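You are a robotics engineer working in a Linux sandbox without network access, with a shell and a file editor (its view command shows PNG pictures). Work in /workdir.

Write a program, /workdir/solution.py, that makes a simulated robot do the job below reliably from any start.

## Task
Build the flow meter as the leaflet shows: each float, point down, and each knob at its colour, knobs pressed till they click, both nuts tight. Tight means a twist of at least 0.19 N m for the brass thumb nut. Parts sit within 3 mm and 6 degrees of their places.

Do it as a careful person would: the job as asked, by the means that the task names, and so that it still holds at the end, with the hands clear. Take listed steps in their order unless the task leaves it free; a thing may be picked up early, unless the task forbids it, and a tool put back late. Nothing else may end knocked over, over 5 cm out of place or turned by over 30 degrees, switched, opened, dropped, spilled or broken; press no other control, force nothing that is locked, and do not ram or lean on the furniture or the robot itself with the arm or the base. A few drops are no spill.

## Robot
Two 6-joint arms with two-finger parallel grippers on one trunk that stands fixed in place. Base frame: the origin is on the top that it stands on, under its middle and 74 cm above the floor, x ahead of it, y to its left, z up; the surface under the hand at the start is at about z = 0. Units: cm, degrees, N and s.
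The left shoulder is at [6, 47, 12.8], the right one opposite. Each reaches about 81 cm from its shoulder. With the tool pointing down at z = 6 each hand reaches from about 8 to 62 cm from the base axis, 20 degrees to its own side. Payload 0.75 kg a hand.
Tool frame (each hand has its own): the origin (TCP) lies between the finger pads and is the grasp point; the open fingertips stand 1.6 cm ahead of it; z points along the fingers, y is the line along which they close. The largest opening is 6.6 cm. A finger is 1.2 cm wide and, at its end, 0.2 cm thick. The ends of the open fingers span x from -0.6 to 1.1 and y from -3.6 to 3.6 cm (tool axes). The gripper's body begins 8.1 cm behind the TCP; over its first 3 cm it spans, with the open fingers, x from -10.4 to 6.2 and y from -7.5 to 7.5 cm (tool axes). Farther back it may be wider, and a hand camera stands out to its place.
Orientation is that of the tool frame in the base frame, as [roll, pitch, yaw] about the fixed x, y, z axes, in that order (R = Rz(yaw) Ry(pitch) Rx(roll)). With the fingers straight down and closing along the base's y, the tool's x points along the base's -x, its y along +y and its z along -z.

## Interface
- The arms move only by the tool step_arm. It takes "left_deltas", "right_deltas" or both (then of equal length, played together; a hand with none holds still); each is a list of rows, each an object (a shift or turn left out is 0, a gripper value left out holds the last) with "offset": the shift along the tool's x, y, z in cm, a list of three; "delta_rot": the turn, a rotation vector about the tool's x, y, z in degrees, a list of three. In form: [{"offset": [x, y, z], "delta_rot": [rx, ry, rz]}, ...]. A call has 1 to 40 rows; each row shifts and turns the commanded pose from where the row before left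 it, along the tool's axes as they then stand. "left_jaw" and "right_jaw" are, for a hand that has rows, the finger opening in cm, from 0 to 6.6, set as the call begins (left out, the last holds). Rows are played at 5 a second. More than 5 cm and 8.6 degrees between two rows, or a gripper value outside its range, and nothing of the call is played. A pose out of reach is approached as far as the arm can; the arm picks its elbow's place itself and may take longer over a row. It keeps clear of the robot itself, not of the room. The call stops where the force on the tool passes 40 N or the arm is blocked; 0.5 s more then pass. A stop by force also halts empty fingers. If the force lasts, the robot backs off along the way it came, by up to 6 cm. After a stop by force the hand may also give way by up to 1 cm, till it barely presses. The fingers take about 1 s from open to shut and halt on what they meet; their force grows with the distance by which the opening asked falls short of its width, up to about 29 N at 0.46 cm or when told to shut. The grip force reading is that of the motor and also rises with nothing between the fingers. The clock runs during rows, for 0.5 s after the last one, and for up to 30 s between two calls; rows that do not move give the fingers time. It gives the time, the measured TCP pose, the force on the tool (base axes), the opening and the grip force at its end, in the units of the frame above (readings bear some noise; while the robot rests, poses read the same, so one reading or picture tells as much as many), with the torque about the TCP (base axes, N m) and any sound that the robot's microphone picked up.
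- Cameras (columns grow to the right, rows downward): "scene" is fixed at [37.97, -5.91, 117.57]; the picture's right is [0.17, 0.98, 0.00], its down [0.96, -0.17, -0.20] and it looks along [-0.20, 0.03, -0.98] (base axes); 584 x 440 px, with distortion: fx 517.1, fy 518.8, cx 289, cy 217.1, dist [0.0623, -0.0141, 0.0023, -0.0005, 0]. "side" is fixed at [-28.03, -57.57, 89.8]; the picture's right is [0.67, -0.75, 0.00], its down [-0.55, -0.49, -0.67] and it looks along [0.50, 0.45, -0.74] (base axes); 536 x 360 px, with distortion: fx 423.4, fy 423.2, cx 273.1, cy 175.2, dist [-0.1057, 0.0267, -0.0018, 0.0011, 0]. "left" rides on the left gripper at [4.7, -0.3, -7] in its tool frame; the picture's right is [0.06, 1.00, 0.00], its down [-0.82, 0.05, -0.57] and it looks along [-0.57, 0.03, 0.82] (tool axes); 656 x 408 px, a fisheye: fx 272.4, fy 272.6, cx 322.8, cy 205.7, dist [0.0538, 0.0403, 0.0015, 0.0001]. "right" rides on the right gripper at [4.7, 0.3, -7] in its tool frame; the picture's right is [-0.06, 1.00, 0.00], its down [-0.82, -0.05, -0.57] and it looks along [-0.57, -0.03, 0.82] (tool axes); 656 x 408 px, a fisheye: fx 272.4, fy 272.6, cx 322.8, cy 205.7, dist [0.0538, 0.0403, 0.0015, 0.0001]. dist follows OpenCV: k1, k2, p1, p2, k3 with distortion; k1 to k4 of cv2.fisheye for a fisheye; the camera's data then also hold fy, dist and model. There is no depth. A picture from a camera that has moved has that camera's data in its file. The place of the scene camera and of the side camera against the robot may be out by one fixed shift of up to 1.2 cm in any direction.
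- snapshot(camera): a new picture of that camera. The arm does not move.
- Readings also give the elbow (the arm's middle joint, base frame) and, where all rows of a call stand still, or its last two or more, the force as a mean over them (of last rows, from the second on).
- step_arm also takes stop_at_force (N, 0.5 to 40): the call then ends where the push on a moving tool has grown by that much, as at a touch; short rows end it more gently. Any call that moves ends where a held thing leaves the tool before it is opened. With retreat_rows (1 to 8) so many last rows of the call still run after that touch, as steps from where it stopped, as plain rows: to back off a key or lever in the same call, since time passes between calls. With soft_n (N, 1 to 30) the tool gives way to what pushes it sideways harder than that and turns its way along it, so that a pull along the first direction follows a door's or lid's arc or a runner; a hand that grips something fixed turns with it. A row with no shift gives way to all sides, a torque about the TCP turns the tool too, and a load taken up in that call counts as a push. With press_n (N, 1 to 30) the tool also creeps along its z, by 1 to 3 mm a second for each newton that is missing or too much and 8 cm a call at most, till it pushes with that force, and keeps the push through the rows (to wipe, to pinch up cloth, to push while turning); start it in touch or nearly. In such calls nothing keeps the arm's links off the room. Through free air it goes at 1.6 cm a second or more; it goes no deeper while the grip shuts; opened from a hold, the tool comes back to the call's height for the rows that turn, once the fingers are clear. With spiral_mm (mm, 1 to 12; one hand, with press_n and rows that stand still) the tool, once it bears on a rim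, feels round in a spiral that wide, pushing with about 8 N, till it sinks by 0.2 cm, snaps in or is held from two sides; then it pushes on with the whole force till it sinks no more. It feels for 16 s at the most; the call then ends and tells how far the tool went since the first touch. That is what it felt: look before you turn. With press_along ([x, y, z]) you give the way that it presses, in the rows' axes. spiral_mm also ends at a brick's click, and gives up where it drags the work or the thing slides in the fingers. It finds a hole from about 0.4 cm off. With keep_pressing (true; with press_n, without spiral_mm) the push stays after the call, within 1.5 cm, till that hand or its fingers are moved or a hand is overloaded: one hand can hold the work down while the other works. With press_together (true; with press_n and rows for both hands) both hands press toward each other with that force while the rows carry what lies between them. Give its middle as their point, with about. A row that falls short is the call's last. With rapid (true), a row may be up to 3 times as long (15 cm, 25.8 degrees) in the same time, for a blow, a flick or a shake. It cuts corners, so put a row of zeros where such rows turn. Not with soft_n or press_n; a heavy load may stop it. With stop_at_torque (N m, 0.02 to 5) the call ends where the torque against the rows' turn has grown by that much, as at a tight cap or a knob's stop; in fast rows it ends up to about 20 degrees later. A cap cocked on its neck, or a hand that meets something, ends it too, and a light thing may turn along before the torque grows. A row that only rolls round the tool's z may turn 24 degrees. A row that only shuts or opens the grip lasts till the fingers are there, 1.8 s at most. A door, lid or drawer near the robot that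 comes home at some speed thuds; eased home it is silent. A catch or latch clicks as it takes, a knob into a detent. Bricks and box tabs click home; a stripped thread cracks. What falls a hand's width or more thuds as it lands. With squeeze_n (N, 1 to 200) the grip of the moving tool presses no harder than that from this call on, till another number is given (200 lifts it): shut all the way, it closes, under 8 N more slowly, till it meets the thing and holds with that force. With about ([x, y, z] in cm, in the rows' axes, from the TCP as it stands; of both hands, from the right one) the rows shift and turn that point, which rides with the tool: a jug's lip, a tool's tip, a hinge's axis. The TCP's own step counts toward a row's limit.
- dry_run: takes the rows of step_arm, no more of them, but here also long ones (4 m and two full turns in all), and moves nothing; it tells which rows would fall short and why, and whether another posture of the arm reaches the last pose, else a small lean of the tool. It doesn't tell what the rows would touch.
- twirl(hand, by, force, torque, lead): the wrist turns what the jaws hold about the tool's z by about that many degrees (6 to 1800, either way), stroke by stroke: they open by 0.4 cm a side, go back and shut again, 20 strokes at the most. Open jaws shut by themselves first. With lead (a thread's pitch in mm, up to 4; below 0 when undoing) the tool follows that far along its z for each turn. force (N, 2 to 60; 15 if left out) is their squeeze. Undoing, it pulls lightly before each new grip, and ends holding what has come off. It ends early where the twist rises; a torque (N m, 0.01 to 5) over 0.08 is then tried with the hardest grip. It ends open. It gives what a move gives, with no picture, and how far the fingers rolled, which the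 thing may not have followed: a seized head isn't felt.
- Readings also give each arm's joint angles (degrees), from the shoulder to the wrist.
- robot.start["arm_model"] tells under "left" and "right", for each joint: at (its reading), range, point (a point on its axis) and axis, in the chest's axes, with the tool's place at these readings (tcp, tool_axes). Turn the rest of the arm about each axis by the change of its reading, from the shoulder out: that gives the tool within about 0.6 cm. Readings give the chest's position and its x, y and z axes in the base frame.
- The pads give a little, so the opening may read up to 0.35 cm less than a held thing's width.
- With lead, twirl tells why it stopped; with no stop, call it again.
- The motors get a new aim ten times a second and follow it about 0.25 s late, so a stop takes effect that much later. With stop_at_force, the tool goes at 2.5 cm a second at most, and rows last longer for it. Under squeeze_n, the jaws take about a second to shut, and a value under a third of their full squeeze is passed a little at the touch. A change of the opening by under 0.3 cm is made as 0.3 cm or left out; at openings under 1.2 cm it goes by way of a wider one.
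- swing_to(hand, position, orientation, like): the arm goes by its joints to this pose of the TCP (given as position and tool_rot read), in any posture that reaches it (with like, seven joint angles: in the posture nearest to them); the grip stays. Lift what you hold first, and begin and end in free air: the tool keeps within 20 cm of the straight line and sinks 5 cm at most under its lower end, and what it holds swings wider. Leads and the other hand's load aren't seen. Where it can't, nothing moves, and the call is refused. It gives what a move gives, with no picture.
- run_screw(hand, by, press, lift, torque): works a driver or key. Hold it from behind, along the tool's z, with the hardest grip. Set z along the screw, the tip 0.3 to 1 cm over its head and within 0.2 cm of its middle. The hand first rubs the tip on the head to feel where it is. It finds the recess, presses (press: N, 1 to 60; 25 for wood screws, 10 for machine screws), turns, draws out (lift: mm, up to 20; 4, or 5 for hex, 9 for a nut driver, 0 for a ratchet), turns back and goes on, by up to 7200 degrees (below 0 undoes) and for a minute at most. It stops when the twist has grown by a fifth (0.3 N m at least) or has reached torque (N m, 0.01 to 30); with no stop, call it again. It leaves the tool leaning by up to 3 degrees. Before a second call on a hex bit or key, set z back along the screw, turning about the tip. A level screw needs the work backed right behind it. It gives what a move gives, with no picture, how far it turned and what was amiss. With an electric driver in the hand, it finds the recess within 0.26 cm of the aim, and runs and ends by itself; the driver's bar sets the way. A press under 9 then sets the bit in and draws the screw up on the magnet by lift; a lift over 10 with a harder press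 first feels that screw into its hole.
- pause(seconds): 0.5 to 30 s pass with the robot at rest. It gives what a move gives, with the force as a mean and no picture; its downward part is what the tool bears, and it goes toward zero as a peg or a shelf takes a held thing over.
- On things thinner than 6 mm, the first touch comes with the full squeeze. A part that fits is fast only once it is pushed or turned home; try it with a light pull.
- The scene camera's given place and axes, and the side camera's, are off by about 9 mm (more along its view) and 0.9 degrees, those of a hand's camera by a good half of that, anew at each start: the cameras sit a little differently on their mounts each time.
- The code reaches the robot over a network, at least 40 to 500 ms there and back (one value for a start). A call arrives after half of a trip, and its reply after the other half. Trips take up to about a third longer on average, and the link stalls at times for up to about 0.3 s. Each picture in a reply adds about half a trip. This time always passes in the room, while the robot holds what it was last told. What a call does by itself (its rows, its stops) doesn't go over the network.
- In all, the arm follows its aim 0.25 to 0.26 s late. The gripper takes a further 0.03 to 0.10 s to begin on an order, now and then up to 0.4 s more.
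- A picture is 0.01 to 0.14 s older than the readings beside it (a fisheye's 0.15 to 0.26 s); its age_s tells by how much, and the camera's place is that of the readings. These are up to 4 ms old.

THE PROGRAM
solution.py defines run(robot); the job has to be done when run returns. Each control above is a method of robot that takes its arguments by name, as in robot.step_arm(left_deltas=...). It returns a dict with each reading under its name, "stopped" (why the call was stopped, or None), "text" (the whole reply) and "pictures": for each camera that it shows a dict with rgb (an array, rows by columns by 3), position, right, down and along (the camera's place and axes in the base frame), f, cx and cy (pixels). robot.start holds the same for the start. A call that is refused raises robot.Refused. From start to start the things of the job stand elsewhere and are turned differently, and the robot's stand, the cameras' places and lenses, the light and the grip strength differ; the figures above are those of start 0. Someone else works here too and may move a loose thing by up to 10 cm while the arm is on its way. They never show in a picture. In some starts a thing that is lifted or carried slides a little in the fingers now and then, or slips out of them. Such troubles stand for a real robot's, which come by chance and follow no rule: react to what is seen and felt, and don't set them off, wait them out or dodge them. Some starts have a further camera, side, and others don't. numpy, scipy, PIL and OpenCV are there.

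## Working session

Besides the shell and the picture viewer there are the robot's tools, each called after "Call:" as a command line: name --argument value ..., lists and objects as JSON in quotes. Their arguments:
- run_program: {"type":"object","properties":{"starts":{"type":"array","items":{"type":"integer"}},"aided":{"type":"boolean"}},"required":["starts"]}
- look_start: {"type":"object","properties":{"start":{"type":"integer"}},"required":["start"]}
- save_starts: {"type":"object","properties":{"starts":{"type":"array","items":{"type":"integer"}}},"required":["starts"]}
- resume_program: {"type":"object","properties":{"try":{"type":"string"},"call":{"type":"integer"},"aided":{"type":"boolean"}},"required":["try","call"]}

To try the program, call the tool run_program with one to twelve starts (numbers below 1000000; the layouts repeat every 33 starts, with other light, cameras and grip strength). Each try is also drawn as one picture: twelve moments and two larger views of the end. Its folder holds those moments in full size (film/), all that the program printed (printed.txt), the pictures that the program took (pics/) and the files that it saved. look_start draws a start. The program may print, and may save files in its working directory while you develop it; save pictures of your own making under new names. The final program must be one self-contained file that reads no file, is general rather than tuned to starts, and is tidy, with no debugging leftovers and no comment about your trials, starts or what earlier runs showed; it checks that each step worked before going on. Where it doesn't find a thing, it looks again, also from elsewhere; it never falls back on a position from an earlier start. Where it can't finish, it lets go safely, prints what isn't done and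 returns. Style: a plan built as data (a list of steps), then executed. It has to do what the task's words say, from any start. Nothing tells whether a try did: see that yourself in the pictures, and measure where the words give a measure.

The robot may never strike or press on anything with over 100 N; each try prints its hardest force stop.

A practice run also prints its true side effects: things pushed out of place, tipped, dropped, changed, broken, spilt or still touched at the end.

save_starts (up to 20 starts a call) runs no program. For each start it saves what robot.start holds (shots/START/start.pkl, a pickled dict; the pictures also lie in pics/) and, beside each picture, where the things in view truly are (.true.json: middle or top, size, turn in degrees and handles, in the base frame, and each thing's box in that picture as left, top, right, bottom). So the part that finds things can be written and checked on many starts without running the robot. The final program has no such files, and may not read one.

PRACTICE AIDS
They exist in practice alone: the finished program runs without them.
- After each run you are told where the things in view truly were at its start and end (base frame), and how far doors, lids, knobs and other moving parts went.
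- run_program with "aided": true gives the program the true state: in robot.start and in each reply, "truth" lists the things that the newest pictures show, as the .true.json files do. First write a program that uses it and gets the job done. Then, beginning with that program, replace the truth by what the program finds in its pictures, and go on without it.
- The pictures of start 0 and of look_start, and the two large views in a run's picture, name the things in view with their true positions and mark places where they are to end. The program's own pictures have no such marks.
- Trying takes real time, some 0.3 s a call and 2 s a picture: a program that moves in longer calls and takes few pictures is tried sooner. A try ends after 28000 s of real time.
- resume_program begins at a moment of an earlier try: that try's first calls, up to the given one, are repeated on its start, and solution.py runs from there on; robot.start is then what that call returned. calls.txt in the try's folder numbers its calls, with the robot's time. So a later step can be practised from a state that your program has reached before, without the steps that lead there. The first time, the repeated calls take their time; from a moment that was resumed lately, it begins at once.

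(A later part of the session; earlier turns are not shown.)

```bash
cd /workdir && cat src/10_geometry.py src/20_arm.py src/25_view.py
```

```text
"""Builds the flow meter of the leaflet with two arms and their hand cameras.

Lengths are in cm and angles in degrees. A pose is a 4 x 4 matrix in the base
frame. Every part has its origin in the middle of its foot and its z up.
"""
import copy
import itertools
from dataclasses import dataclass, field, replace
from functools import cached_property
from typing import Callable

import cv2
import numpy as np
from scipy import ndimage
from scipy.sparse.csgraph import dijkstra
from scipy.spatial.transform import Rotation


class Trouble(Exception):
    """A step did not go as it should; the message tells how."""


class Lost(Trouble):
    """A thing is not where it was thought to be."""


# ---------------------------------------------------------------- geometry

X, Y, Z = np.eye(3)
norm = np.linalg.norm


def unit(v):
    return v / (norm(v, axis=-1, keepdims=True) + 1e-12)


def turn(axis, degrees=1.0):
    """Rotation matrices about an axis, or of a rotation vector."""
    v = np.radians(np.asarray(degrees, float)[..., None] * axis)
    return Rotation.from_rotvec(v.reshape(-1, 3)).as_matrix().reshape(v.shape[:-1] + (3, 3))


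def turn_of(R):
    """The rotation vectors of rotation matrices."""
    return np.degrees(Rotation.from_matrix(R.reshape(-1, 3, 3)).as_rotvec()).reshape(R.shape[:-1])


def pose(place=(0, 0, 0), R=np.eye(3)):
    place = np.asarray(place, float)
    M = np.zeros(np.broadcast_shapes(place.shape[:-1], R.shape[:-2]) + (4, 4))
    M[..., :3, :3], M[..., :3, 3], M[..., 3, 3] = R, place, 1
    return M


def inverse(M):
    R = np.swapaxes(M[..., :3, :3], -1, -2)
    return pose(-(R @ M[..., :3, 3:])[..., 0], R)


def apply(M, points):
    """Points (n x 3, or one) carried by one pose or by a stack of poses."""
    points = np.asarray(points, float)
    if points.ndim == 1:
        return M[..., :3, :3] @ points + M[..., :3, 3]
    return points @ np.swapaxes(M[..., :3, :3], -1, -2) + M[..., None, :3, 3]


def twist(six):
    """The pose of a shift and a rotation vector."""
    six = np.asarray(six, float)
    return pose(six[..., :3], turn(six[..., 3:]))


def twist_of(M):
    return np.concatenate([M[..., :3, 3], turn_of(M[..., :3, :3])], -1)


def flat(x, y, z, yaw=0.0):
    """The pose of something that stands upright."""
    return pose((x, y, z), turn(Z, yaw))


def yaw_of(M):
    return np.degrees(np.arctan2(M[..., 1, 0], M[..., 0, 0]))


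def tilt_of(M):
    return np.degrees(np.arccos(np.clip(M[..., 2, 2], -1, 1)))


def shifted(M, by):
    return pose(by) @ M


def between(A, B, parts):
    """Poses on the straight way from A to B, at these parts of it."""
    parts = np.asarray(parts, float)
    R = A[:3, :3] @ turn(turn_of(A[:3, :3].T @ B[:3, :3]), parts)
    return pose(A[:3, 3] + parts[:, None] * (B[:3, 3] - A[:3, 3]), R)


def downward(yaw, lean=0.0):
    """Tool axes with the fingers down, leaning toward the yaw's direction by lean."""
    return turn(Z, yaw) @ turn(Y, 180 - np.asarray(lean, float))


def grid(*axes):
    """All combinations of the values, as one array for each axis."""
    return [a.ravel() for a in np.meshgrid(*axes, indexing="ij")]


def log(text, *more):
    print(text)


# ---------------------------------------------------------------- the arms

UPPER_ARM, FOREARM, HAND = np.array([6.0, 0.0, 30.0]), 30.0, 20.0
JOINT_LOW = np.array([-165, -95, 22, -110, 14, -170.0])
JOINT_HIGH = np.array([165, 66, 165, 110, 122, 170.0])
SLACK = np.array([0.2, 0.5, 0.3, 0.12, 0.17, 0.22])  # how far friction holds each joint behind its aim
STIFFNESS = np.array([43, 265, 227, 10.4, 37, 10.4])  # N m for each radian
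ROLL = np.eye(6)[5]
WIDE_OPEN = 6.6


class Arm:
    """One arm with its gripper and camera.

    The joints' readings are off by constant offsets, and the shoulder is not
    quite where it is said to be; the calibration finds both. joints and pose
    are the corrected ones, and so are all goals.
    """

    def __init__(self, robot, side):
        self.robot, self.side = robot, side
        start = robot.start
        self.shoulder = np.add(start["arm_model"][side]["point"][1], start["chest position"])
        self.outward = np.sign(self.shoulder[1])
        self.offsets, self.misplaced, self.sag = np.zeros(6), pose(), np.zeros(6)
        self.sounds = []
        self.read(start)
        self.given_mount = inverse(self.reading) @ camera_pose(start["pictures"][side])
        self.mount, self.seen_mount = self.given_mount, None
        self.command = self.reading
        self.jaw = self.opening
        self.load = None

    def links(self, q):
        """The elbow's and the wrist's places and the tool's pose at these joint angles."""
        q = np.moveaxis(np.asarray(q, float), -1, 0)
        upper = turn(Z, q[0]) @ turn(Y, q[1])
        fore = upper @ turn(Y, q[2] - 90)
        tool = fore @ turn(X, q[3]) @ turn(Y, q[4]) @ turn(X, q[5]) @ turn(Y, 90)
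        elbow = self.shoulder + upper @ UPPER_ARM
        wrist = elbow + FOREARM * fore[..., 0]
        tool = pose(wrist + HAND * tool[..., 2], tool)
        return apply(self.misplaced, elbow), apply(self.misplaced, wrist), self.misplaced @ tool

    def tool_at(self, q):
        return self.links(q)[2]

    def joints_for(self, tool, spare=0.05):
        """Joint angles, elbow up, for tool poses; NaN where the arm has not this much length to spare."""
        tool = inverse(self.misplaced) @ tool
        x, y, z = np.moveaxis(tool[..., :3, 3] - HAND * tool[..., :3, 2] - self.shoulder, -1, 0)
        far, upper = np.sqrt(x * x + y * y + z * z), norm(UPPER_ARM)
        short = far > upper + FOREARM - spare
        at_shoulder = np.arccos(np.clip((upper**2 + far**2 - FOREARM**2) / (2 * upper * far), -1, 1))
        at_elbow = np.arccos(np.clip((upper**2 + FOREARM**2 - far**2) / (2 * upper * FOREARM), -1, 1))
        crank = np.arctan2(UPPER_ARM[0], UPPER_ARM[2])
        a, b, c = np.degrees([np.arctan2(y, x), np.arctan2(np.hypot(x, y), z) - at_shoulder - crank,
                              np.pi - at_elbow + crank])
        M = np.swapaxes(turn(Z, a) @ turn(Y, b + c - 90), -1, -2) @ tool[..., :3, :3] @ turn(Y, -90)
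        d, e, f = np.degrees([np.arctan2(M[..., 1, 0], -M[..., 2, 0]), np.arccos(np.clip(M[..., 0, 0], -1, 1)),
                              np.arctan2(M[..., 0, 1], M[..., 0, 2])])
        return np.where(short[..., None], np.nan, np.stack([a, b, c, d, e, f], -1))

    def leeway(self, q):
        """How far joint angles are from the nearest end of their range; below 0 out of reach."""
        return np.nan_to_num(np.minimum(q - JOINT_LOW, JOINT_HIGH - q).min(-1), nan=-99)

    def read(self, reply):
        side = self.side
        R = Rotation.from_euler("xyz", reply[side + "_tool_rot"], degrees=True).as_matrix()
        self.reading = pose(reply[side + "_position"], R)
        self.opening = reply[side + "_grip_width"]
        self.reply = reply
        self.sounds += [line for line in reply["text"].splitlines() if line.startswith("heard")]

    def corrected(self, reading):
        """The true joint angles at a pose as the robot reads it."""
        return self.joints_for(self.misplaced @ reading, -np.inf) + self.offsets

    def as_read(self, q):
        return inverse(self.misplaced) @ self.tool_at(np.asarray(q) - self.offsets)

    @property
    def joints(self):
        return self.corrected(self.reading)

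    @property
    def pose(self):
        return self.tool_at(self.joints)

    def divide(self, path, step, angle, eased=False):
        """The path from its first set of joint angles on, in legs of at most this step and angle."""
        legs = []
        for a, b in zip(path, path[1:]):
            poses = self.tool_at(np.linspace(a, b, 7))
            moves = 6 * twist_of(inverse(poses[:-1]) @ poses[1:])
            count = max(norm(moves[:, :3], axis=1).max() / step, norm(moves[:, 3:], axis=1).max() / angle,
                        np.abs(b - a).max() / angle)
            parts = np.linspace(0, 1, int(1.5 * count + 3 if eased else count + 2))[1:, None]
            legs += list(a + (b - a) * (parts**2 * (3 - 2 * parts) if eased else parts))
        return np.array(legs)

    def rows(self, poses):
        """Rows that lead through these poses, to two decimals as the robot takes them, and the pose at their end."""
        rows, here = [], self.command
        for goal in poses:
            step = np.round(twist_of(inverse(here) @ goal), 2)
            rows.append({"offset": step[:3].tolist(), "delta_rot": step[3:].tolist()})
            here = here @ twist(step)
        return {self.side + "_deltas": rows}, here

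    def can_reach(self, path):
        """Whether the robot itself finds that the arm can take these joint angles in turn."""
        return "fall short" not in self.robot.dry_run(**self.rows(self.as_read(path))[0])["text"]

    def send(self, goals, jaw=None, **options):
        """Plays a row for each pose, given as the robot reads it. Only a call with options may end early."""
        settings = dict(options)
        if jaw is not None:
            self.jaw = settings[self.side + "_jaw"] = float(np.clip(jaw, 0, WIDE_OPEN))
        for first in range(0, len(goals), 40):
            rows, end = self.rows(goals[first:first + 40])
            self.read(self.robot.step_arm(**rows, **settings))
            why = self.reply["stopped"] or ("out of reach" if "out of reach" in self.reply["text"] else None)
            self.command = self.reading if why else end
            if why and not options:
                raise Trouble(f"the {self.side} arm stopped: {why}")

    def play(self, aims, jaw=None, **options):
        """Aims at each set of joint angles in turn."""
        self.send(self.as_read(self.divide([self.corrected(self.command), *aims], 4.5, 8.0)), jaw, **options)

    def roll(self, by):
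        """Turns the wrist alone; gives the twist (N m) that is read against a clockwise turn."""
        self.send(self.command @ pose(R=turn(Z, np.linspace(0, by, int(abs(by) / 20) + 2)[1:])))
        return self.reply[self.side + "_wrist_torque"][2]

    def follow(self, path, jaw=None, eased=False, learn=0.7):
        """Moves through joint angles, aiming beyond them by what each joint sags and sticks."""
        path = self.divide([self.joints, *path], 3.5, 6.5, eased)
        heading = np.clip(np.diff(path, axis=0, prepend=[self.joints]) / 0.05, -1, 1)
        self.play(path + self.sag + SLACK * heading, jaw)
        self.sag = np.clip(self.sag + learn * np.abs(heading[-1]) * (path[-1] - self.joints), -2, 2)

    def slide(self, goal, step=0.8, **options):
        """Moves the tool on a straight line to a pose."""
        count = int(norm(goal[:3, 3] - self.pose[:3, 3]) / step) + 1
        path = self.joints_for(between(self.pose, goal, np.linspace(0, 1, count + 1)[1:]))
        if not np.isfinite(path).all():
            raise Trouble(f"the {self.side} arm is too short")
        self.follow(path, **options)

    def settle(self, goal, tolerance, point=(0, 0, 1), tries=8):
        """Brings a point of the tool level with and over its place at the goal.

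        Each try backs off a little and comes down again, so that friction
        holds every joint from the side from which it goes on.
        """
        q, lower = self.joints_for(np.array([goal, shifted(goal, -0.5 * Z)]))
        if not np.isfinite(q).all():
            raise Trouble(f"the {self.side} arm is too short")
        down = np.where(lower - q < -0.01, -1, 1)
        back = q - down * [0.3, 0.6, 0.7, 0.4, 0.5, 0.4]
        sag, heights = self.sag, []
        for count in range(tries):
            miss = apply(self.pose, point) - apply(goal, point)
            heights.append(miss[2])
            if norm(miss * [1, 1, 0.5]) < tolerance * (1 + 0.1 * count):
                return
            if count > 2 and min(heights[-3:]) > 0.28:
                self.sag = sag
                raise Trouble(f"something is in the {self.side} hand's way")
            self.follow([back, q - 0.2 * down, q], learn=0.6)

    def push(self, force, point, sink=0.0):
        """Aims each joint beyond its angle by as much as makes a point of the tool bear with a force (N)."""
        q = self.joints
        levers = (apply(self.tool_at(q + 0.01 * np.eye(6)), point) - apply(self.pose, point)) / np.radians(0.01)
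        beyond = np.degrees(0.01 * levers @ force / STIFFNESS)
        lower = np.nan_to_num(self.joints_for(shifted(self.pose, -sink * Z)) - q)
        beyond += lower + SLACK * np.clip((beyond + lower) / 0.2, -1, 1)
        self.play(np.linspace(self.corrected(self.command), q + self.sag + beyond, 4)[1:])

    def grip(self, jaw):
        self.send([self.command], jaw)

    def rest(self, seconds=0.5):
        self.read(self.robot.pause(seconds=seconds))


def camera_pose(picture):
    axes = np.array([picture["right"], picture["down"], picture["along"]], float).T
    return pose(picture["position"], Rotation.from_matrix(axes).as_matrix())


# ---------------------------------------------------------------- pictures

class View:
    """One picture, with the arm that carried the camera, if any."""

    def __init__(self, picture, arm=None):
        self.lens, self.arm = picture, arm
        self.rgb = picture["rgb"]
        self.given, self.known = camera_pose(picture), (None, None)
        if arm:
            self.read_joints, self.opening = arm.joints - arm.offsets, arm.opening

    @cached_property
    def grain(self):
        """The covariance of the colours' slope from pixel to pixel where the picture is plain."""
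        image = cv2.blur(cv2.GaussianBlur(self.rgb.astype(np.float32), (0, 0), 0.65), (1, 3))
        slopes = np.gradient(image, axis=1)[::3, ::3][self.rgb[::3, ::3, 1] > 60]
        size = norm(slopes, axis=1)
        return np.cov(slopes[size < 2.5 * np.median(size)].T)

    @cached_property
    def blurred(self):
        return cv2.GaussianBlur(self.rgb, (0, 0), 1.0)

    @property
    def tool(self):
        if self.known[0] is not self.arm.offsets:
            self.known = self.arm.offsets, self.arm.tool_at(self.read_joints + self.arm.offsets)
        return self.known[1]

    @property
    def camera(self):
        return self.tool @ self.arm.mount if self.arm else self.given

    def pixels(self, points):
        """Where points, given in the camera's frame, lie in the picture."""
        x, y, z = np.moveaxis(points, -1, 0)
        k = [float(value) for value in self.lens["dist"]]
        if self.lens["model"] == "fisheye":
            r = np.hypot(x, y) + 1e-9
            t = np.minimum(np.arctan2(r, z), 1.7)
            scale = t * (1 + t * t * (k[0] + t * t * (k[1] + t * t * (k[2] + t * t * k[3])))) / r
            a, b = x * scale, y * scale
        else:
            x, y = np.clip(x / np.maximum(z, 1e-3), -1.2, 1.2), np.clip(y / np.maximum(z, 1e-3), -1.2, 1.2)
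            r2 = x * x + y * y
            scale = np.polyval([k[4], k[1], k[0], 1], r2)
            a = x * scale + 2 * k[2] * x * y + k[3] * (r2 + 2 * x * x)
            b = y * scale + 2 * k[3] * x * y + k[2] * (r2 + 2 * y * y)
        return np.stack([self.lens["f"] * a + self.lens["cx"], self.lens["fy"] * b + self.lens["cy"]], -1)

    def project(self, points):
        return self.pixels(apply(inverse(self.camera), points))

    def within(self, uv, border=4):
        """Whether pixels lie in the picture and, for a fisheye, in its lit circle."""
        height, width = self.rgb.shape[:2]
        u, v = np.moveaxis(uv, -1, 0)
        inside = (u > border) & (u < width - 1 - border) & (v > border) & (v < height - 1 - border)
        if self.lens["model"] == "fisheye":
            inside &= np.hypot(u - self.lens["cx"], v - self.lens["cy"]) < 1.12 * self.lens["f"]
        return inside

    def behind_fingers(self, points, margin):
        """Whether the arm's own fingers hide points given in the camera's frame."""
        far = norm(points, axis=-1, keepdims=True)
        steps = np.minimum(np.arange(2.0, 13.0, 0.2), far - 0.15)
        x, y, z = np.moveaxis(apply(self.arm.mount, (points / far)[..., None, :] * steps[..., None]), -1, 0)
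        low, high, inner, outer = finger_section(z)
        y = np.abs(y) - self.opening / 2
        return ((z < FINGERTIP + margin) & (x > low - margin) & (x < high + margin)
                & (y > inner - margin) & (y < outer + margin)).any(-1)


def nearest_views(views, point, count):
    """The views that show a point largest and most centrally."""
    def drawback(view):
        ray = apply(inverse(view.camera), point)
        blocked = not view.within(view.pixels(ray), 12) or view.behind_fingers(ray[None], 0.1)[0]
        return norm(ray) * (2 - unit(ray)[2]) + 100 * blocked

    return sorted(views, key=drawback)[:count]


def sample(image, uv, how=cv2.INTER_LINEAR):
    """The image's values at pixels of any shape."""
    rows = uv.astype(np.float32).reshape(-1, uv.shape[-2], 2)
    values = cv2.remap(image, rows, None, how, borderMode=cv2.BORDER_REPLICATE)
    return values.reshape(uv.shape[:-1] + image.shape[2:])
```

```bash
cd /workdir && cat src/30_space.py src/35_shapes.py src/40_models.py
```

```text
# ---------------------------------------------------------------- free space

def block(x0, x1, y0, y1, z0, z1, corner=0.0):
    """A solid as its middle, its half sizes and the radius of its upright corners."""
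    return [(x0 + x1) / 2, (y0 + y1) / 2, (z0 + z1) / 2, (x1 - x0) / 2, (y1 - y0) / 2, (z1 - z0) / 2, corner]


def post(x, y, radius, z0, z1):
    return block(x - radius, x + radius, y - radius, y + radius, z0, z1, radius)


class Solids:
    """Solids at their poses, given as pairs of a pose and a list of solids."""

    def __init__(self, groups):
        listed = [(where, solid) for where, solids in groups for solid in solids]
        sizes = np.array([solid for _, solid in listed], np.float32).reshape(-1, 7)
        frames = np.array([where for where, _ in listed]).reshape(-1, 4, 4) @ pose(sizes[:, :3])
        self.into, self.half, self.corner = inverse(frames).astype(np.float32), sizes[:, 3:6], sizes[:, 6]
        extent = (np.abs(frames[:, :3, :3]) @ self.half[..., None])[..., 0]
        self.low, self.high = frames[:, :3, 3] - extent, frames[:, :3, 3] + extent

    def distance(self, points, limit):
        """From each point to the nearest solid: below 0 inside one, and the limit at most."""
        P = np.ascontiguousarray(points.reshape(-1, 3).T, np.float32)
        nearest = np.full(P.shape[1], limit, np.float32)
        near = ((self.low - limit < P.max(1)) & (self.high + limit > P.min(1))).all(1)
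        for k in np.flatnonzero(near):
            x, y, z = np.abs(self.into[k, :3, :3] @ P + self.into[k, :3, 3:]) - self.half[k, :, None]
            side = outside(x + self.corner[k], y + self.corner[k]) - self.corner[k]
            np.minimum(nearest, outside(side, z), out=nearest)
        return nearest.reshape(points.shape[:-1])


def outside(a, b):
    return np.sqrt(np.maximum(a, 0)**2 + np.maximum(b, 0)**2) + np.minimum(np.maximum(a, b), 0)


FINGERTIP = 1.6


def finger_section(z):
    """A finger at this z of the tool: its ends in x, and how far its two faces lie outside the opening."""
    back = FINGERTIP - z
    return (np.maximum(-0.12 - 0.365 * back, -2.7), np.minimum(0.86 + 0.21 * back, 2.4),
            0.1 * back, np.minimum(0.23 + 0.41 * back, 2.9))


def finger_balls():
    balls = []
    for z in (1.47, 1.2, 0.85, 0.4, -0.15, -0.8, -1.6, -2.6, -3.8, -5.2, -6.8):
        low, high, inner, outer = finger_section(z)
        low, radius = min(low, -0.6), (outer - inner) / 2
        count = int(np.clip(np.ceil((high - low) / radius / 2), 2, 5))
        balls += [(x, inner + radius, z, radius) for x in np.linspace(low + radius, high - radius, count)]
    return np.array(balls)


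FINGER_BALLS = finger_balls()
BODY_BALLS = np.array(
    [(x, y, -9.9, 2.0) for x in (-2.3, 0.8) for y in (-6, -3, 0, 3, 6)]
    + [(4.7, y, -8.4, 2.0) for y in (-0.8, 0.8)]
    + [(x, y, z, 2.4) for x, z in ((-5.5, -12.5), (-8.8, -11.3), (-9.0, -14)) for y in (-1.2, 1.2)]
    + [(0, 0, z, 3.8) for z in (-13.5, -17, -20.5)])

COARSE_HAND = np.array([(0, 0, -2, 4.5), (0, -4, -9, 4.5), (0, 4, -9, 4.5), (-7, 0, -12, 4.5), (0, 0, -17, 4.5)])


def hand_balls(opening):
    """Balls (x, y, z, radius) in the tool's frame that fill the gripper."""
    finger = FINGER_BALLS + [0, opening / 2, 0, 0]
    return np.vstack([finger, finger * [1, -1, 1, 1], BODY_BALLS])


def filling(shape, where):
    """Balls that fill a thing at this pose."""
    balls = []
    for solid in np.array(shape.solids):
        radius = max(solid[3:6].min(), min(solid[3:5].min(), 1.2), 0.5)
        spans = np.maximum(solid[3:6] - 0.7 * radius, 0) * (solid[3:6] > 1.01 * radius)
        steps = grid(*(np.linspace(-span, span, int(np.ceil(1.1 * span / max(radius, 0.9))) + 1) for span in spans))
        balls += [(*apply(where, solid[:3] + step), radius) for step in zip(*steps)]
    return np.array(balls)


def arm_balls(arm, q, balls):
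    """The middles and radii of the tool's balls, and of some along the arm, at these joint angles."""
    elbow, wrist, tool = arm.links(q)
    along = np.array([0.0, 0.2, 0.4, 0.6, 0.8])[:, None]
    forearm = elbow[..., None, :] + along * (wrist - elbow)[..., None, :]
    middles = np.concatenate([apply(tool, balls[:, :3]), forearm], -2)
    return middles, np.append(balls[:, 3], [5.0, 4.5, 4.0, 3.5, 3.5])


class Space:
    """The room that one arm has among solids, with these balls riding on its tool."""

    WEIGHTS = np.array([1.0, 1.0, 0.7, 0.4, 0.45, 0.25])

    def __init__(self, arm, solids, balls):
        self.arm, self.solids, self.balls = arm, solids, balls

    def clearance(self, q):
        """The smallest gap at each set of joint angles, up to 3 cm; far below 0 out of reach."""
        q = np.asarray(q)
        gaps = np.full(q.shape[:-1], -9.0)
        valid = np.isfinite(q).all(-1)
        if valid.any():
            middles, radii = arm_balls(self.arm, q[valid], self.balls)
            gaps[valid] = np.minimum((self.solids.distance(middles, 8.0) - radii).min(-1), 3.0)
        return gaps

    def route(self, start, goal, margin=1.8):
        """Joint angles that lead from start to goal with this gap, or with less near ends that have less."""
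        ends, end_gaps = self.arm.tool_at([start, goal])[:, :3, 3], self.clearance([start, goal])

        def surplus(q):
            away = norm(self.arm.tool_at(q)[:, None, :3, 3] - ends, axis=-1)
            return self.clearance(q) - np.minimum((end_gaps - 0.2 + 0.15 * away).min(-1), margin)

        def passable(a, b):
            return surplus(np.linspace(a, b, int(norm((b - a) * self.WEIGHTS) / 1.0) + 2)).min() >= 0

        if passable(start, goal):
            return [goal]
        chance = np.random.default_rng(0)
        level = self.arm.tool_at(np.linspace(start, goal, 5))
        raised = self.arm.joints_for(np.vstack([shifted(level, rise * Z) for rise in (2, 4, 7, 10, 14)]))
        for spread, count in ((0, 0), (8, 300), (16, 300), (30, 500)):
            along = np.clip(chance.uniform(-0.2, 1.2, (count, 1)), 0, 1)
            nodes = np.vstack([raised, start + along * (goal - start) + chance.normal(0, spread, (count, 6))])
            nodes = nodes[self.arm.leeway(nodes) > 0]
            nodes = np.vstack([start, goal, nodes[surplus(nodes) > 0.3][:110]])
            lengths = norm((nodes[:, None] - nodes) * self.WEIGHTS, axis=-1) + 3
            free = set()
            for _ in range(250):
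                came_from = dijkstra(lengths, indices=1, return_predecessors=True)[1]
                if came_from[0] < 0:
                    break
                way = [0]
                while way[-1] != 1:
                    way.append(came_from[way[-1]])
                for a, b in zip(way, way[1:]):
                    if (a, b) not in free and not passable(nodes[a], nodes[b]):
                        lengths[a, b] = lengths[b, a] = 0
                        break
                    free.add((a, b))
                else:
                    return list(nodes[way[1:]])
        raise Trouble(f"the {self.arm.side} arm finds no free way")


# ---------------------------------------------------------------- the things

# Weights of red, green and blue whose sum is higher inside an edge than outside; ANY takes any contrast.
ANY = np.zeros(3)
BRIGHT = np.array([0.3, 0.4, 0.3])
GREY = np.array([0.8, -1.4, 0.6])
PAINTS = {"red": np.array([1, -0.7, -0.3]), "yellow": np.array([0.5, 0.5, -1]), "blue": np.array([-0.8, -0.2, 1])}


def ring(x, y, z, radius, paint, count=20):
    """Samples of an edge, in rows of point, tangent, outward direction and paint."""
    out = turn(Z, (np.arange(count) + 0.5) * 360 / count) @ X
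    return np.hstack([(x, y, z) + radius * out, np.cross(Z, out), out, np.tile(paint, (count, 1))])


def band(z, radius, count):
    """Samples of both edges of a thin dark line round a turned part."""
    edges = [ring(0, 0, z + 0.04 * side, radius, -BRIGHT, count) for side in (1, -1)]
    edges[0][:, 6:9], edges[1][:, 6:9] = Z, -Z
    return np.vstack(edges)


def line(a, b, outward, paint, count):
    along = np.subtract(b, a)
    points = a + along * (np.arange(count)[:, None] + 0.5) / count
    return np.hstack([points, np.tile([*unit(along), *outward, *paint], (count, 1))])


def rectangle(x0, x1, y0, y1, z, paint, corner=0.3, spacing=0.7):
    across, along = int((x1 - x0) / spacing) + 1, int((y1 - y0) / spacing) + 1
    return np.vstack(
        [line((x, y0 + corner, z), (x, y1 - corner, z), s * X, paint, along) for x, s in ((x0, -1), (x1, 1))]
        + [line((x0 + corner, y, z), (x1 - corner, y, z), s * Y, paint, across) for y, s in ((y0, -1), (y1, 1))])


@dataclass(eq=False)
class Shape:
    """What a thing fills, and the edges that show it.

    A part also has a paint that sets its outline off, a tint by which it is
    searched for, and holds: the points at which the pads may take it. A
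    turned part has a profile of (z, radius) points; the others are blocks.
    """
    name: str
    solids: list
    edges: np.ndarray = field(default_factory=lambda: np.zeros((0, 12)))
    paint: np.ndarray = None
    tint: str = None
    holds: tuple = ()
    profile: np.ndarray = None
    is_clear: bool = False

    @property
    def height(self):
        return max(solid[2] + solid[5] for solid in self.solids)

    @property
    def width(self):
        return 2 * max(solid[3] for solid in self.solids)

    @property
    def is_round(self):
        return self.profile is not None

    @property
    def middle(self):
        return self.height / 2 * Z

    @cached_property
    def lying(self):
        """The poses in which the part can rest on its side, with its middle over the origin."""
        z, r = self.profile.T if self.is_round else ((0, self.height), (self.width / 2,) * 2)
        corners = np.float32([*zip(z, r), *zip(z, np.negative(r))])
        hull = cv2.convexHull(corners)[:, 0]
        poses = []
        for a, b in zip(hull, np.roll(hull, -1, 0)):
            axial, radial = unit(b - a)[::-1] * [1, -1]
            if norm(b - a) > 0.8 and radial > 0.5:
                R = turn(Y, np.degrees(np.arccos(-axial)))
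                poses.append(pose(-(R @ self.middle) * [1, 1, 0] + (axial * a[0] + radial * a[1]) * Z, R))
        return poses

    def outline(self, eye):
        """The edge samples that face an eye at this point of the thing's frame."""
        edges = self.edges
        if not self.is_clear:
            edges = edges[~hidden(Solids([(pose(), self.solids)]), edges[:, :3], eye, -0.04)]
        if self.paint is None:
            return edges
        if not self.is_round:
            return np.vstack([edges, self.block_edges(eye)])
        rim = self.silhouette(eye)
        beside = rim[:, :3] + 0.08 * rim[:, 6:9]
        ray = beside[:, None] + unit(beside - eye)[:, None] * np.arange(-5, 5, 0.1)[:, None]
        radius = np.interp(ray[..., 2], *self.profile.T, left=-1, right=-1)
        return np.vstack([edges, rim[~(norm(ray[..., :2], axis=-1) < radius).any(1)]])

    def block_edges(self, eye):
        middle, half, axes = np.array(self.solids[0][:3]), np.array(self.solids[0][3:6]), np.eye(3)
        rows = [np.zeros((0, 12))]
        for a, b in itertools.combinations(range(3), 2):
            along = max(half[3 - a - b] - 0.4, 0.05) * axes[3 - a - b]
            for s, t in itertools.product((1, -1), repeat=2):
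                faces_seen = int(s * (eye - middle)[a] > half[a]) + int(t * (eye - middle)[b] > half[b])
                if faces_seen == 1 or faces_seen and self.paint is ANY:
                    out = s * axes[a] + t * axes[b]
                    corner = middle + half * out
                    rows.append(line(corner - along, corner + along, out, self.paint, int(4 * along.max()) + 1))
        return np.vstack(rows)

    def silhouette(self, eye):
        z, r = np.vstack([(self.profile[0, 0], 0), self.profile, (self.profile[-1, 0], 0)]).T
        normals = unit(np.stack([np.diff(z), -np.diff(r)], -1))
        bearing, far = np.degrees(np.arctan2(eye[1], eye[0])), np.hypot(*eye[:2]) + 1e-6
        rows = []
        for k, (radial, axial) in enumerate(normals):
            cosine = (r[k] - axial * (eye[2] - z[k]) / max(radial, 1e-9)) / far
            if radial > 0.1 and abs(cosine) < 1:
                for side in (1, -1):
                    out = turn(Z, bearing + side * np.degrees(np.arccos(cosine))) @ X
                    rows.append(line(r[k] * out + z[k] * Z, r[k + 1] * out + z[k + 1] * Z, radial * out + axial * Z,
                                     self.paint, int(3.5 * (z[k + 1] - z[k]) ** 0.8) + 1))
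            if k:
                corner = ring(0, 0, z[k], r[k], self.paint, int(10 + 22 * r[k]))
                faces = [n[0] * corner[:, 6:9] + n[1] * Z for n in normals[k - 1:k + 1]]
                facing = [(face * (eye - corner[:, :3])).sum(1) for face in faces]
                corner[:, 6:9] = unit(faces[0] * np.abs(facing[1])[:, None] + faces[1] * np.abs(facing[0])[:, None])
                rows.append(corner[facing[0] * facing[1] < 0])
        return np.vstack(rows)


def hidden(solids, points, eye, margin):
    """Whether solids, grown by the margin, stand between the points and the eye."""
    if not len(points):
        return np.zeros(0, bool)
    steps = np.append(np.arange(0.3 + 3 * max(margin, 0), 6, 0.25), np.arange(6, 22, 0.45))
    ray = eye - points
    steps = np.minimum(steps, norm(ray, axis=1, keepdims=True))
    return (solids.distance(points[:, None] + unit(ray)[:, None] * steps[..., None], 1.0) < margin).any(1)


def turned(name, profile, paint, tint, holds, edges=(), is_clear=False):
    walls = zip(profile, profile[1:])
    solids = [post(0, 0, max(r0, r1), z0, z1) for (z0, r0), (z1, r1) in walls if z1 > z0]
    edges = np.vstack([np.zeros((0, 12)), *edges])
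    return Shape(name, solids, edges, paint, tint, tuple((0, 0, z) for z in holds), np.array(profile, float), is_clear)


@dataclass(eq=False)
class Thing:
    shape: Shape
    pose: np.ndarray
    state: str = "fixed"  # or, of a part: racked, loose, held, released (on its seat, unchecked), placed, missing

    @property
    def middle(self):
        return apply(self.pose, self.shape.middle)


def solids_of(things):
    return Solids([(thing.pose, thing.shape.solids) for thing in things])


COLOUR_Y = {"red": 4.6, "yellow": 0.0, "blue": -4.6}
DECK, KNOB_DECK, KNOB_X, SLOT_X, ROD_Y, ROD_TOP = 3.5, 2.515, -4.2, 1.73, 8.6, 15.05
WHITE = GREY + BRIGHT

METER = Shape(
    "meter",
    [block(-6.7, 3.4, -11.85, 11.85, 0, 0.6), block(-2, 2.8, -9.8, 9.8, 0, DECK), block(-6.2, -2, -7.2, 7.2, 0, KNOB_DECK)]
    + [post(KNOB_X, y, 0.3, KNOB_DECK, DECK + 0.5) for y in COLOUR_Y.values()]
    + [block(2.8, 5.0, y - 0.4, y + 0.4, 1.3, 2.5) for y in COLOUR_Y.values()]
    + [post(0, y, 0.3, DECK, ROD_TOP) for y in (ROD_Y, -ROD_Y)],
    np.vstack(
        [ring(KNOB_X, y, KNOB_DECK, radius, side * PAINTS[colour])
         for colour, y in COLOUR_Y.items() for radius, side in ((1.482, 1), (1.093, -1))]
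        + [ring(0, y, DECK, 1.421, PAINTS[colour]) for colour, y in COLOUR_Y.items()]
        + [rectangle(-2, 2.805, -9.778, 9.778, DECK, BRIGHT),
           line((-6.183, -6.8, KNOB_DECK), (-6.183, 6.8, KNOB_DECK), -X, BRIGHT, 20)]
        + [line((-5.9, s * 7.16, KNOB_DECK), (-2.6, s * 7.16, KNOB_DECK), s * Y, BRIGHT, 6) for s in (1, -1)]))
METER_BLOCKS = Shape("meter without its foot plate", METER.solids[1:])

FINGERS = Shape("open fingers", [], np.vstack([
    line(np.multiply(a, mirror), np.multiply(b, mirror), np.multiply(outward, mirror), -BRIGHT, count)
    for mirror in ((1, 1, 1), (1, -1, 1)) for a, b, outward, count in (
        ((0.70, 3.293, 1.5), (0.01, 3.290, 1.5), (0, -1, 0.3), 8),
        ((0.926, 3.658, 1.2), (1.544, 4.906, -1.8), (1, 0.3, 0.3), 18),
        ((-0.218, 3.321, 1.2), (-1.933, 3.800, -3.5), (-0.3, -1, 0), 18))]))

LEAFLET = Shape("leaflet", [block(0.55 * z - 0.2, 18, -21.4, 21.4, z, z + 3) for z in range(0, 27, 3)])

TUBE_RACK = Shape("tube rack", [block(-7.8, 2.2, -8.2, 8.2, 0, 2.4, 0.6)], np.vstack(
    [rectangle(-7.81, 2.21, -8.21, 8.21, 2.4, WHITE, 0.8)]
    + [ring(-5.8, y, 2.4, 0.685, -BRIGHT, 14) for y in (5.5, 0, -5.5)]))
SLEEVE_RACK = Shape("sleeve rack", [block(-5, 5, -10.4, 10.4, 0, 2.2, 0.6)], np.vstack(
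    [rectangle(-5.01, 5.01, -10.42, 10.42, 2.2, WHITE, 0.8)]
    + [ring(-3.22, y, 2.2, 0.7, -BRIGHT, 14) for y in (4.4, 0, -4.4)]))

KNOBS = {colour: turned(colour + " knob", [(0, 1), (1.66, 1), (1.8, 0.86)], paint, colour, [1.1])
         for colour, paint in PAINTS.items()}
FLOATS = {colour: turned(colour + " float", [(0, 0.23), (0.5, 0.625), (2.13, 0.625), (2.2, 0.58)], paint, colour, [1.85])
          for colour, paint in PAINTS.items()}
STOPPER = turned("stopper", [(0, 0.67), (0.85, 0.67), (0.85, 1.15), (1.7, 1.15), (1.7, 0.43), (4.15, 0.42), (4.6, 0.32)],
                 WHITE, "light", [1.4, 3.3])
NUT = turned("nut", [(0, 0.57), (0.45, 0.57), (0.45, 0.97), (1.4, 0.97)], PAINTS["yellow"], "yellow", [1.0],
             [ring(0, 0, 1.4, 0.32, -BRIGHT, 16), ring(0, 0, 1.4, 0.97, PAINTS["yellow"], 30)])
SLEEVE = turned("sleeve", [(0, 0.65), (8.5, 0.65)], ANY, "light", [7.2], [ring(0, 0, 8.5, 0.31, -BRIGHT, 12)])
TUBE = turned("tube", [(0, 1), (9, 1)], ANY, "light", [7.6],
              [band(4.5, 1.02, 10), band(7, 1.02, 24), ring(0, 0, 9, 0.71, -BRIGHT, 20)], is_clear=True)
PLATE = Shape("backing plate", [block(-0.2, 0.2, -7, 7, 0, 9.4)], paint=ANY, tint="light",
              holds=tuple((0, side * y, 8.75) for side in (1, -1) for y in (1.2, 1.6, 2.2, 3.1)))
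BAR = Shape("head bar", [block(-2.2, 2.2, -9.8, 9.8, 0, 1.6)],
            np.vstack([ring(0, y, 1.6, 0.54, -BRIGHT, 12) for y in COLOUR_Y.values()]
                      + [ring(0, y, 1.6, 0.37, -BRIGHT, 10) for y in (ROD_Y, -ROD_Y)]),
            -BRIGHT, "dark", ((0, 0, 1.0),))

# What the racks always hold, and the holes in which a small part may stand.
RACKED = {TUBE_RACK: [(TUBE, flat(0, y, 0.6)) for y in (5.5, 0, -5.5)],
          SLEEVE_RACK: [(SLEEVE, flat(0, y, 0.65)) for y in (8.8, -8.8)] + [(PLATE, flat(3.8, 0, 0.6))]}
HOLES = {TUBE_RACK: [(shape, flat(-5.8, y, 1.5)) for y in (5.5, 0, -5.5) for shape in FLOATS.values()],
         SLEEVE_RACK: [(STOPPER, flat(-3.2, y, 1.35)) for y in (4.4, 0, -4.4)]}
LOOSE = [*KNOBS.values(), *FLOATS.values(), STOPPER, STOPPER, STOPPER, NUT, NUT]
```

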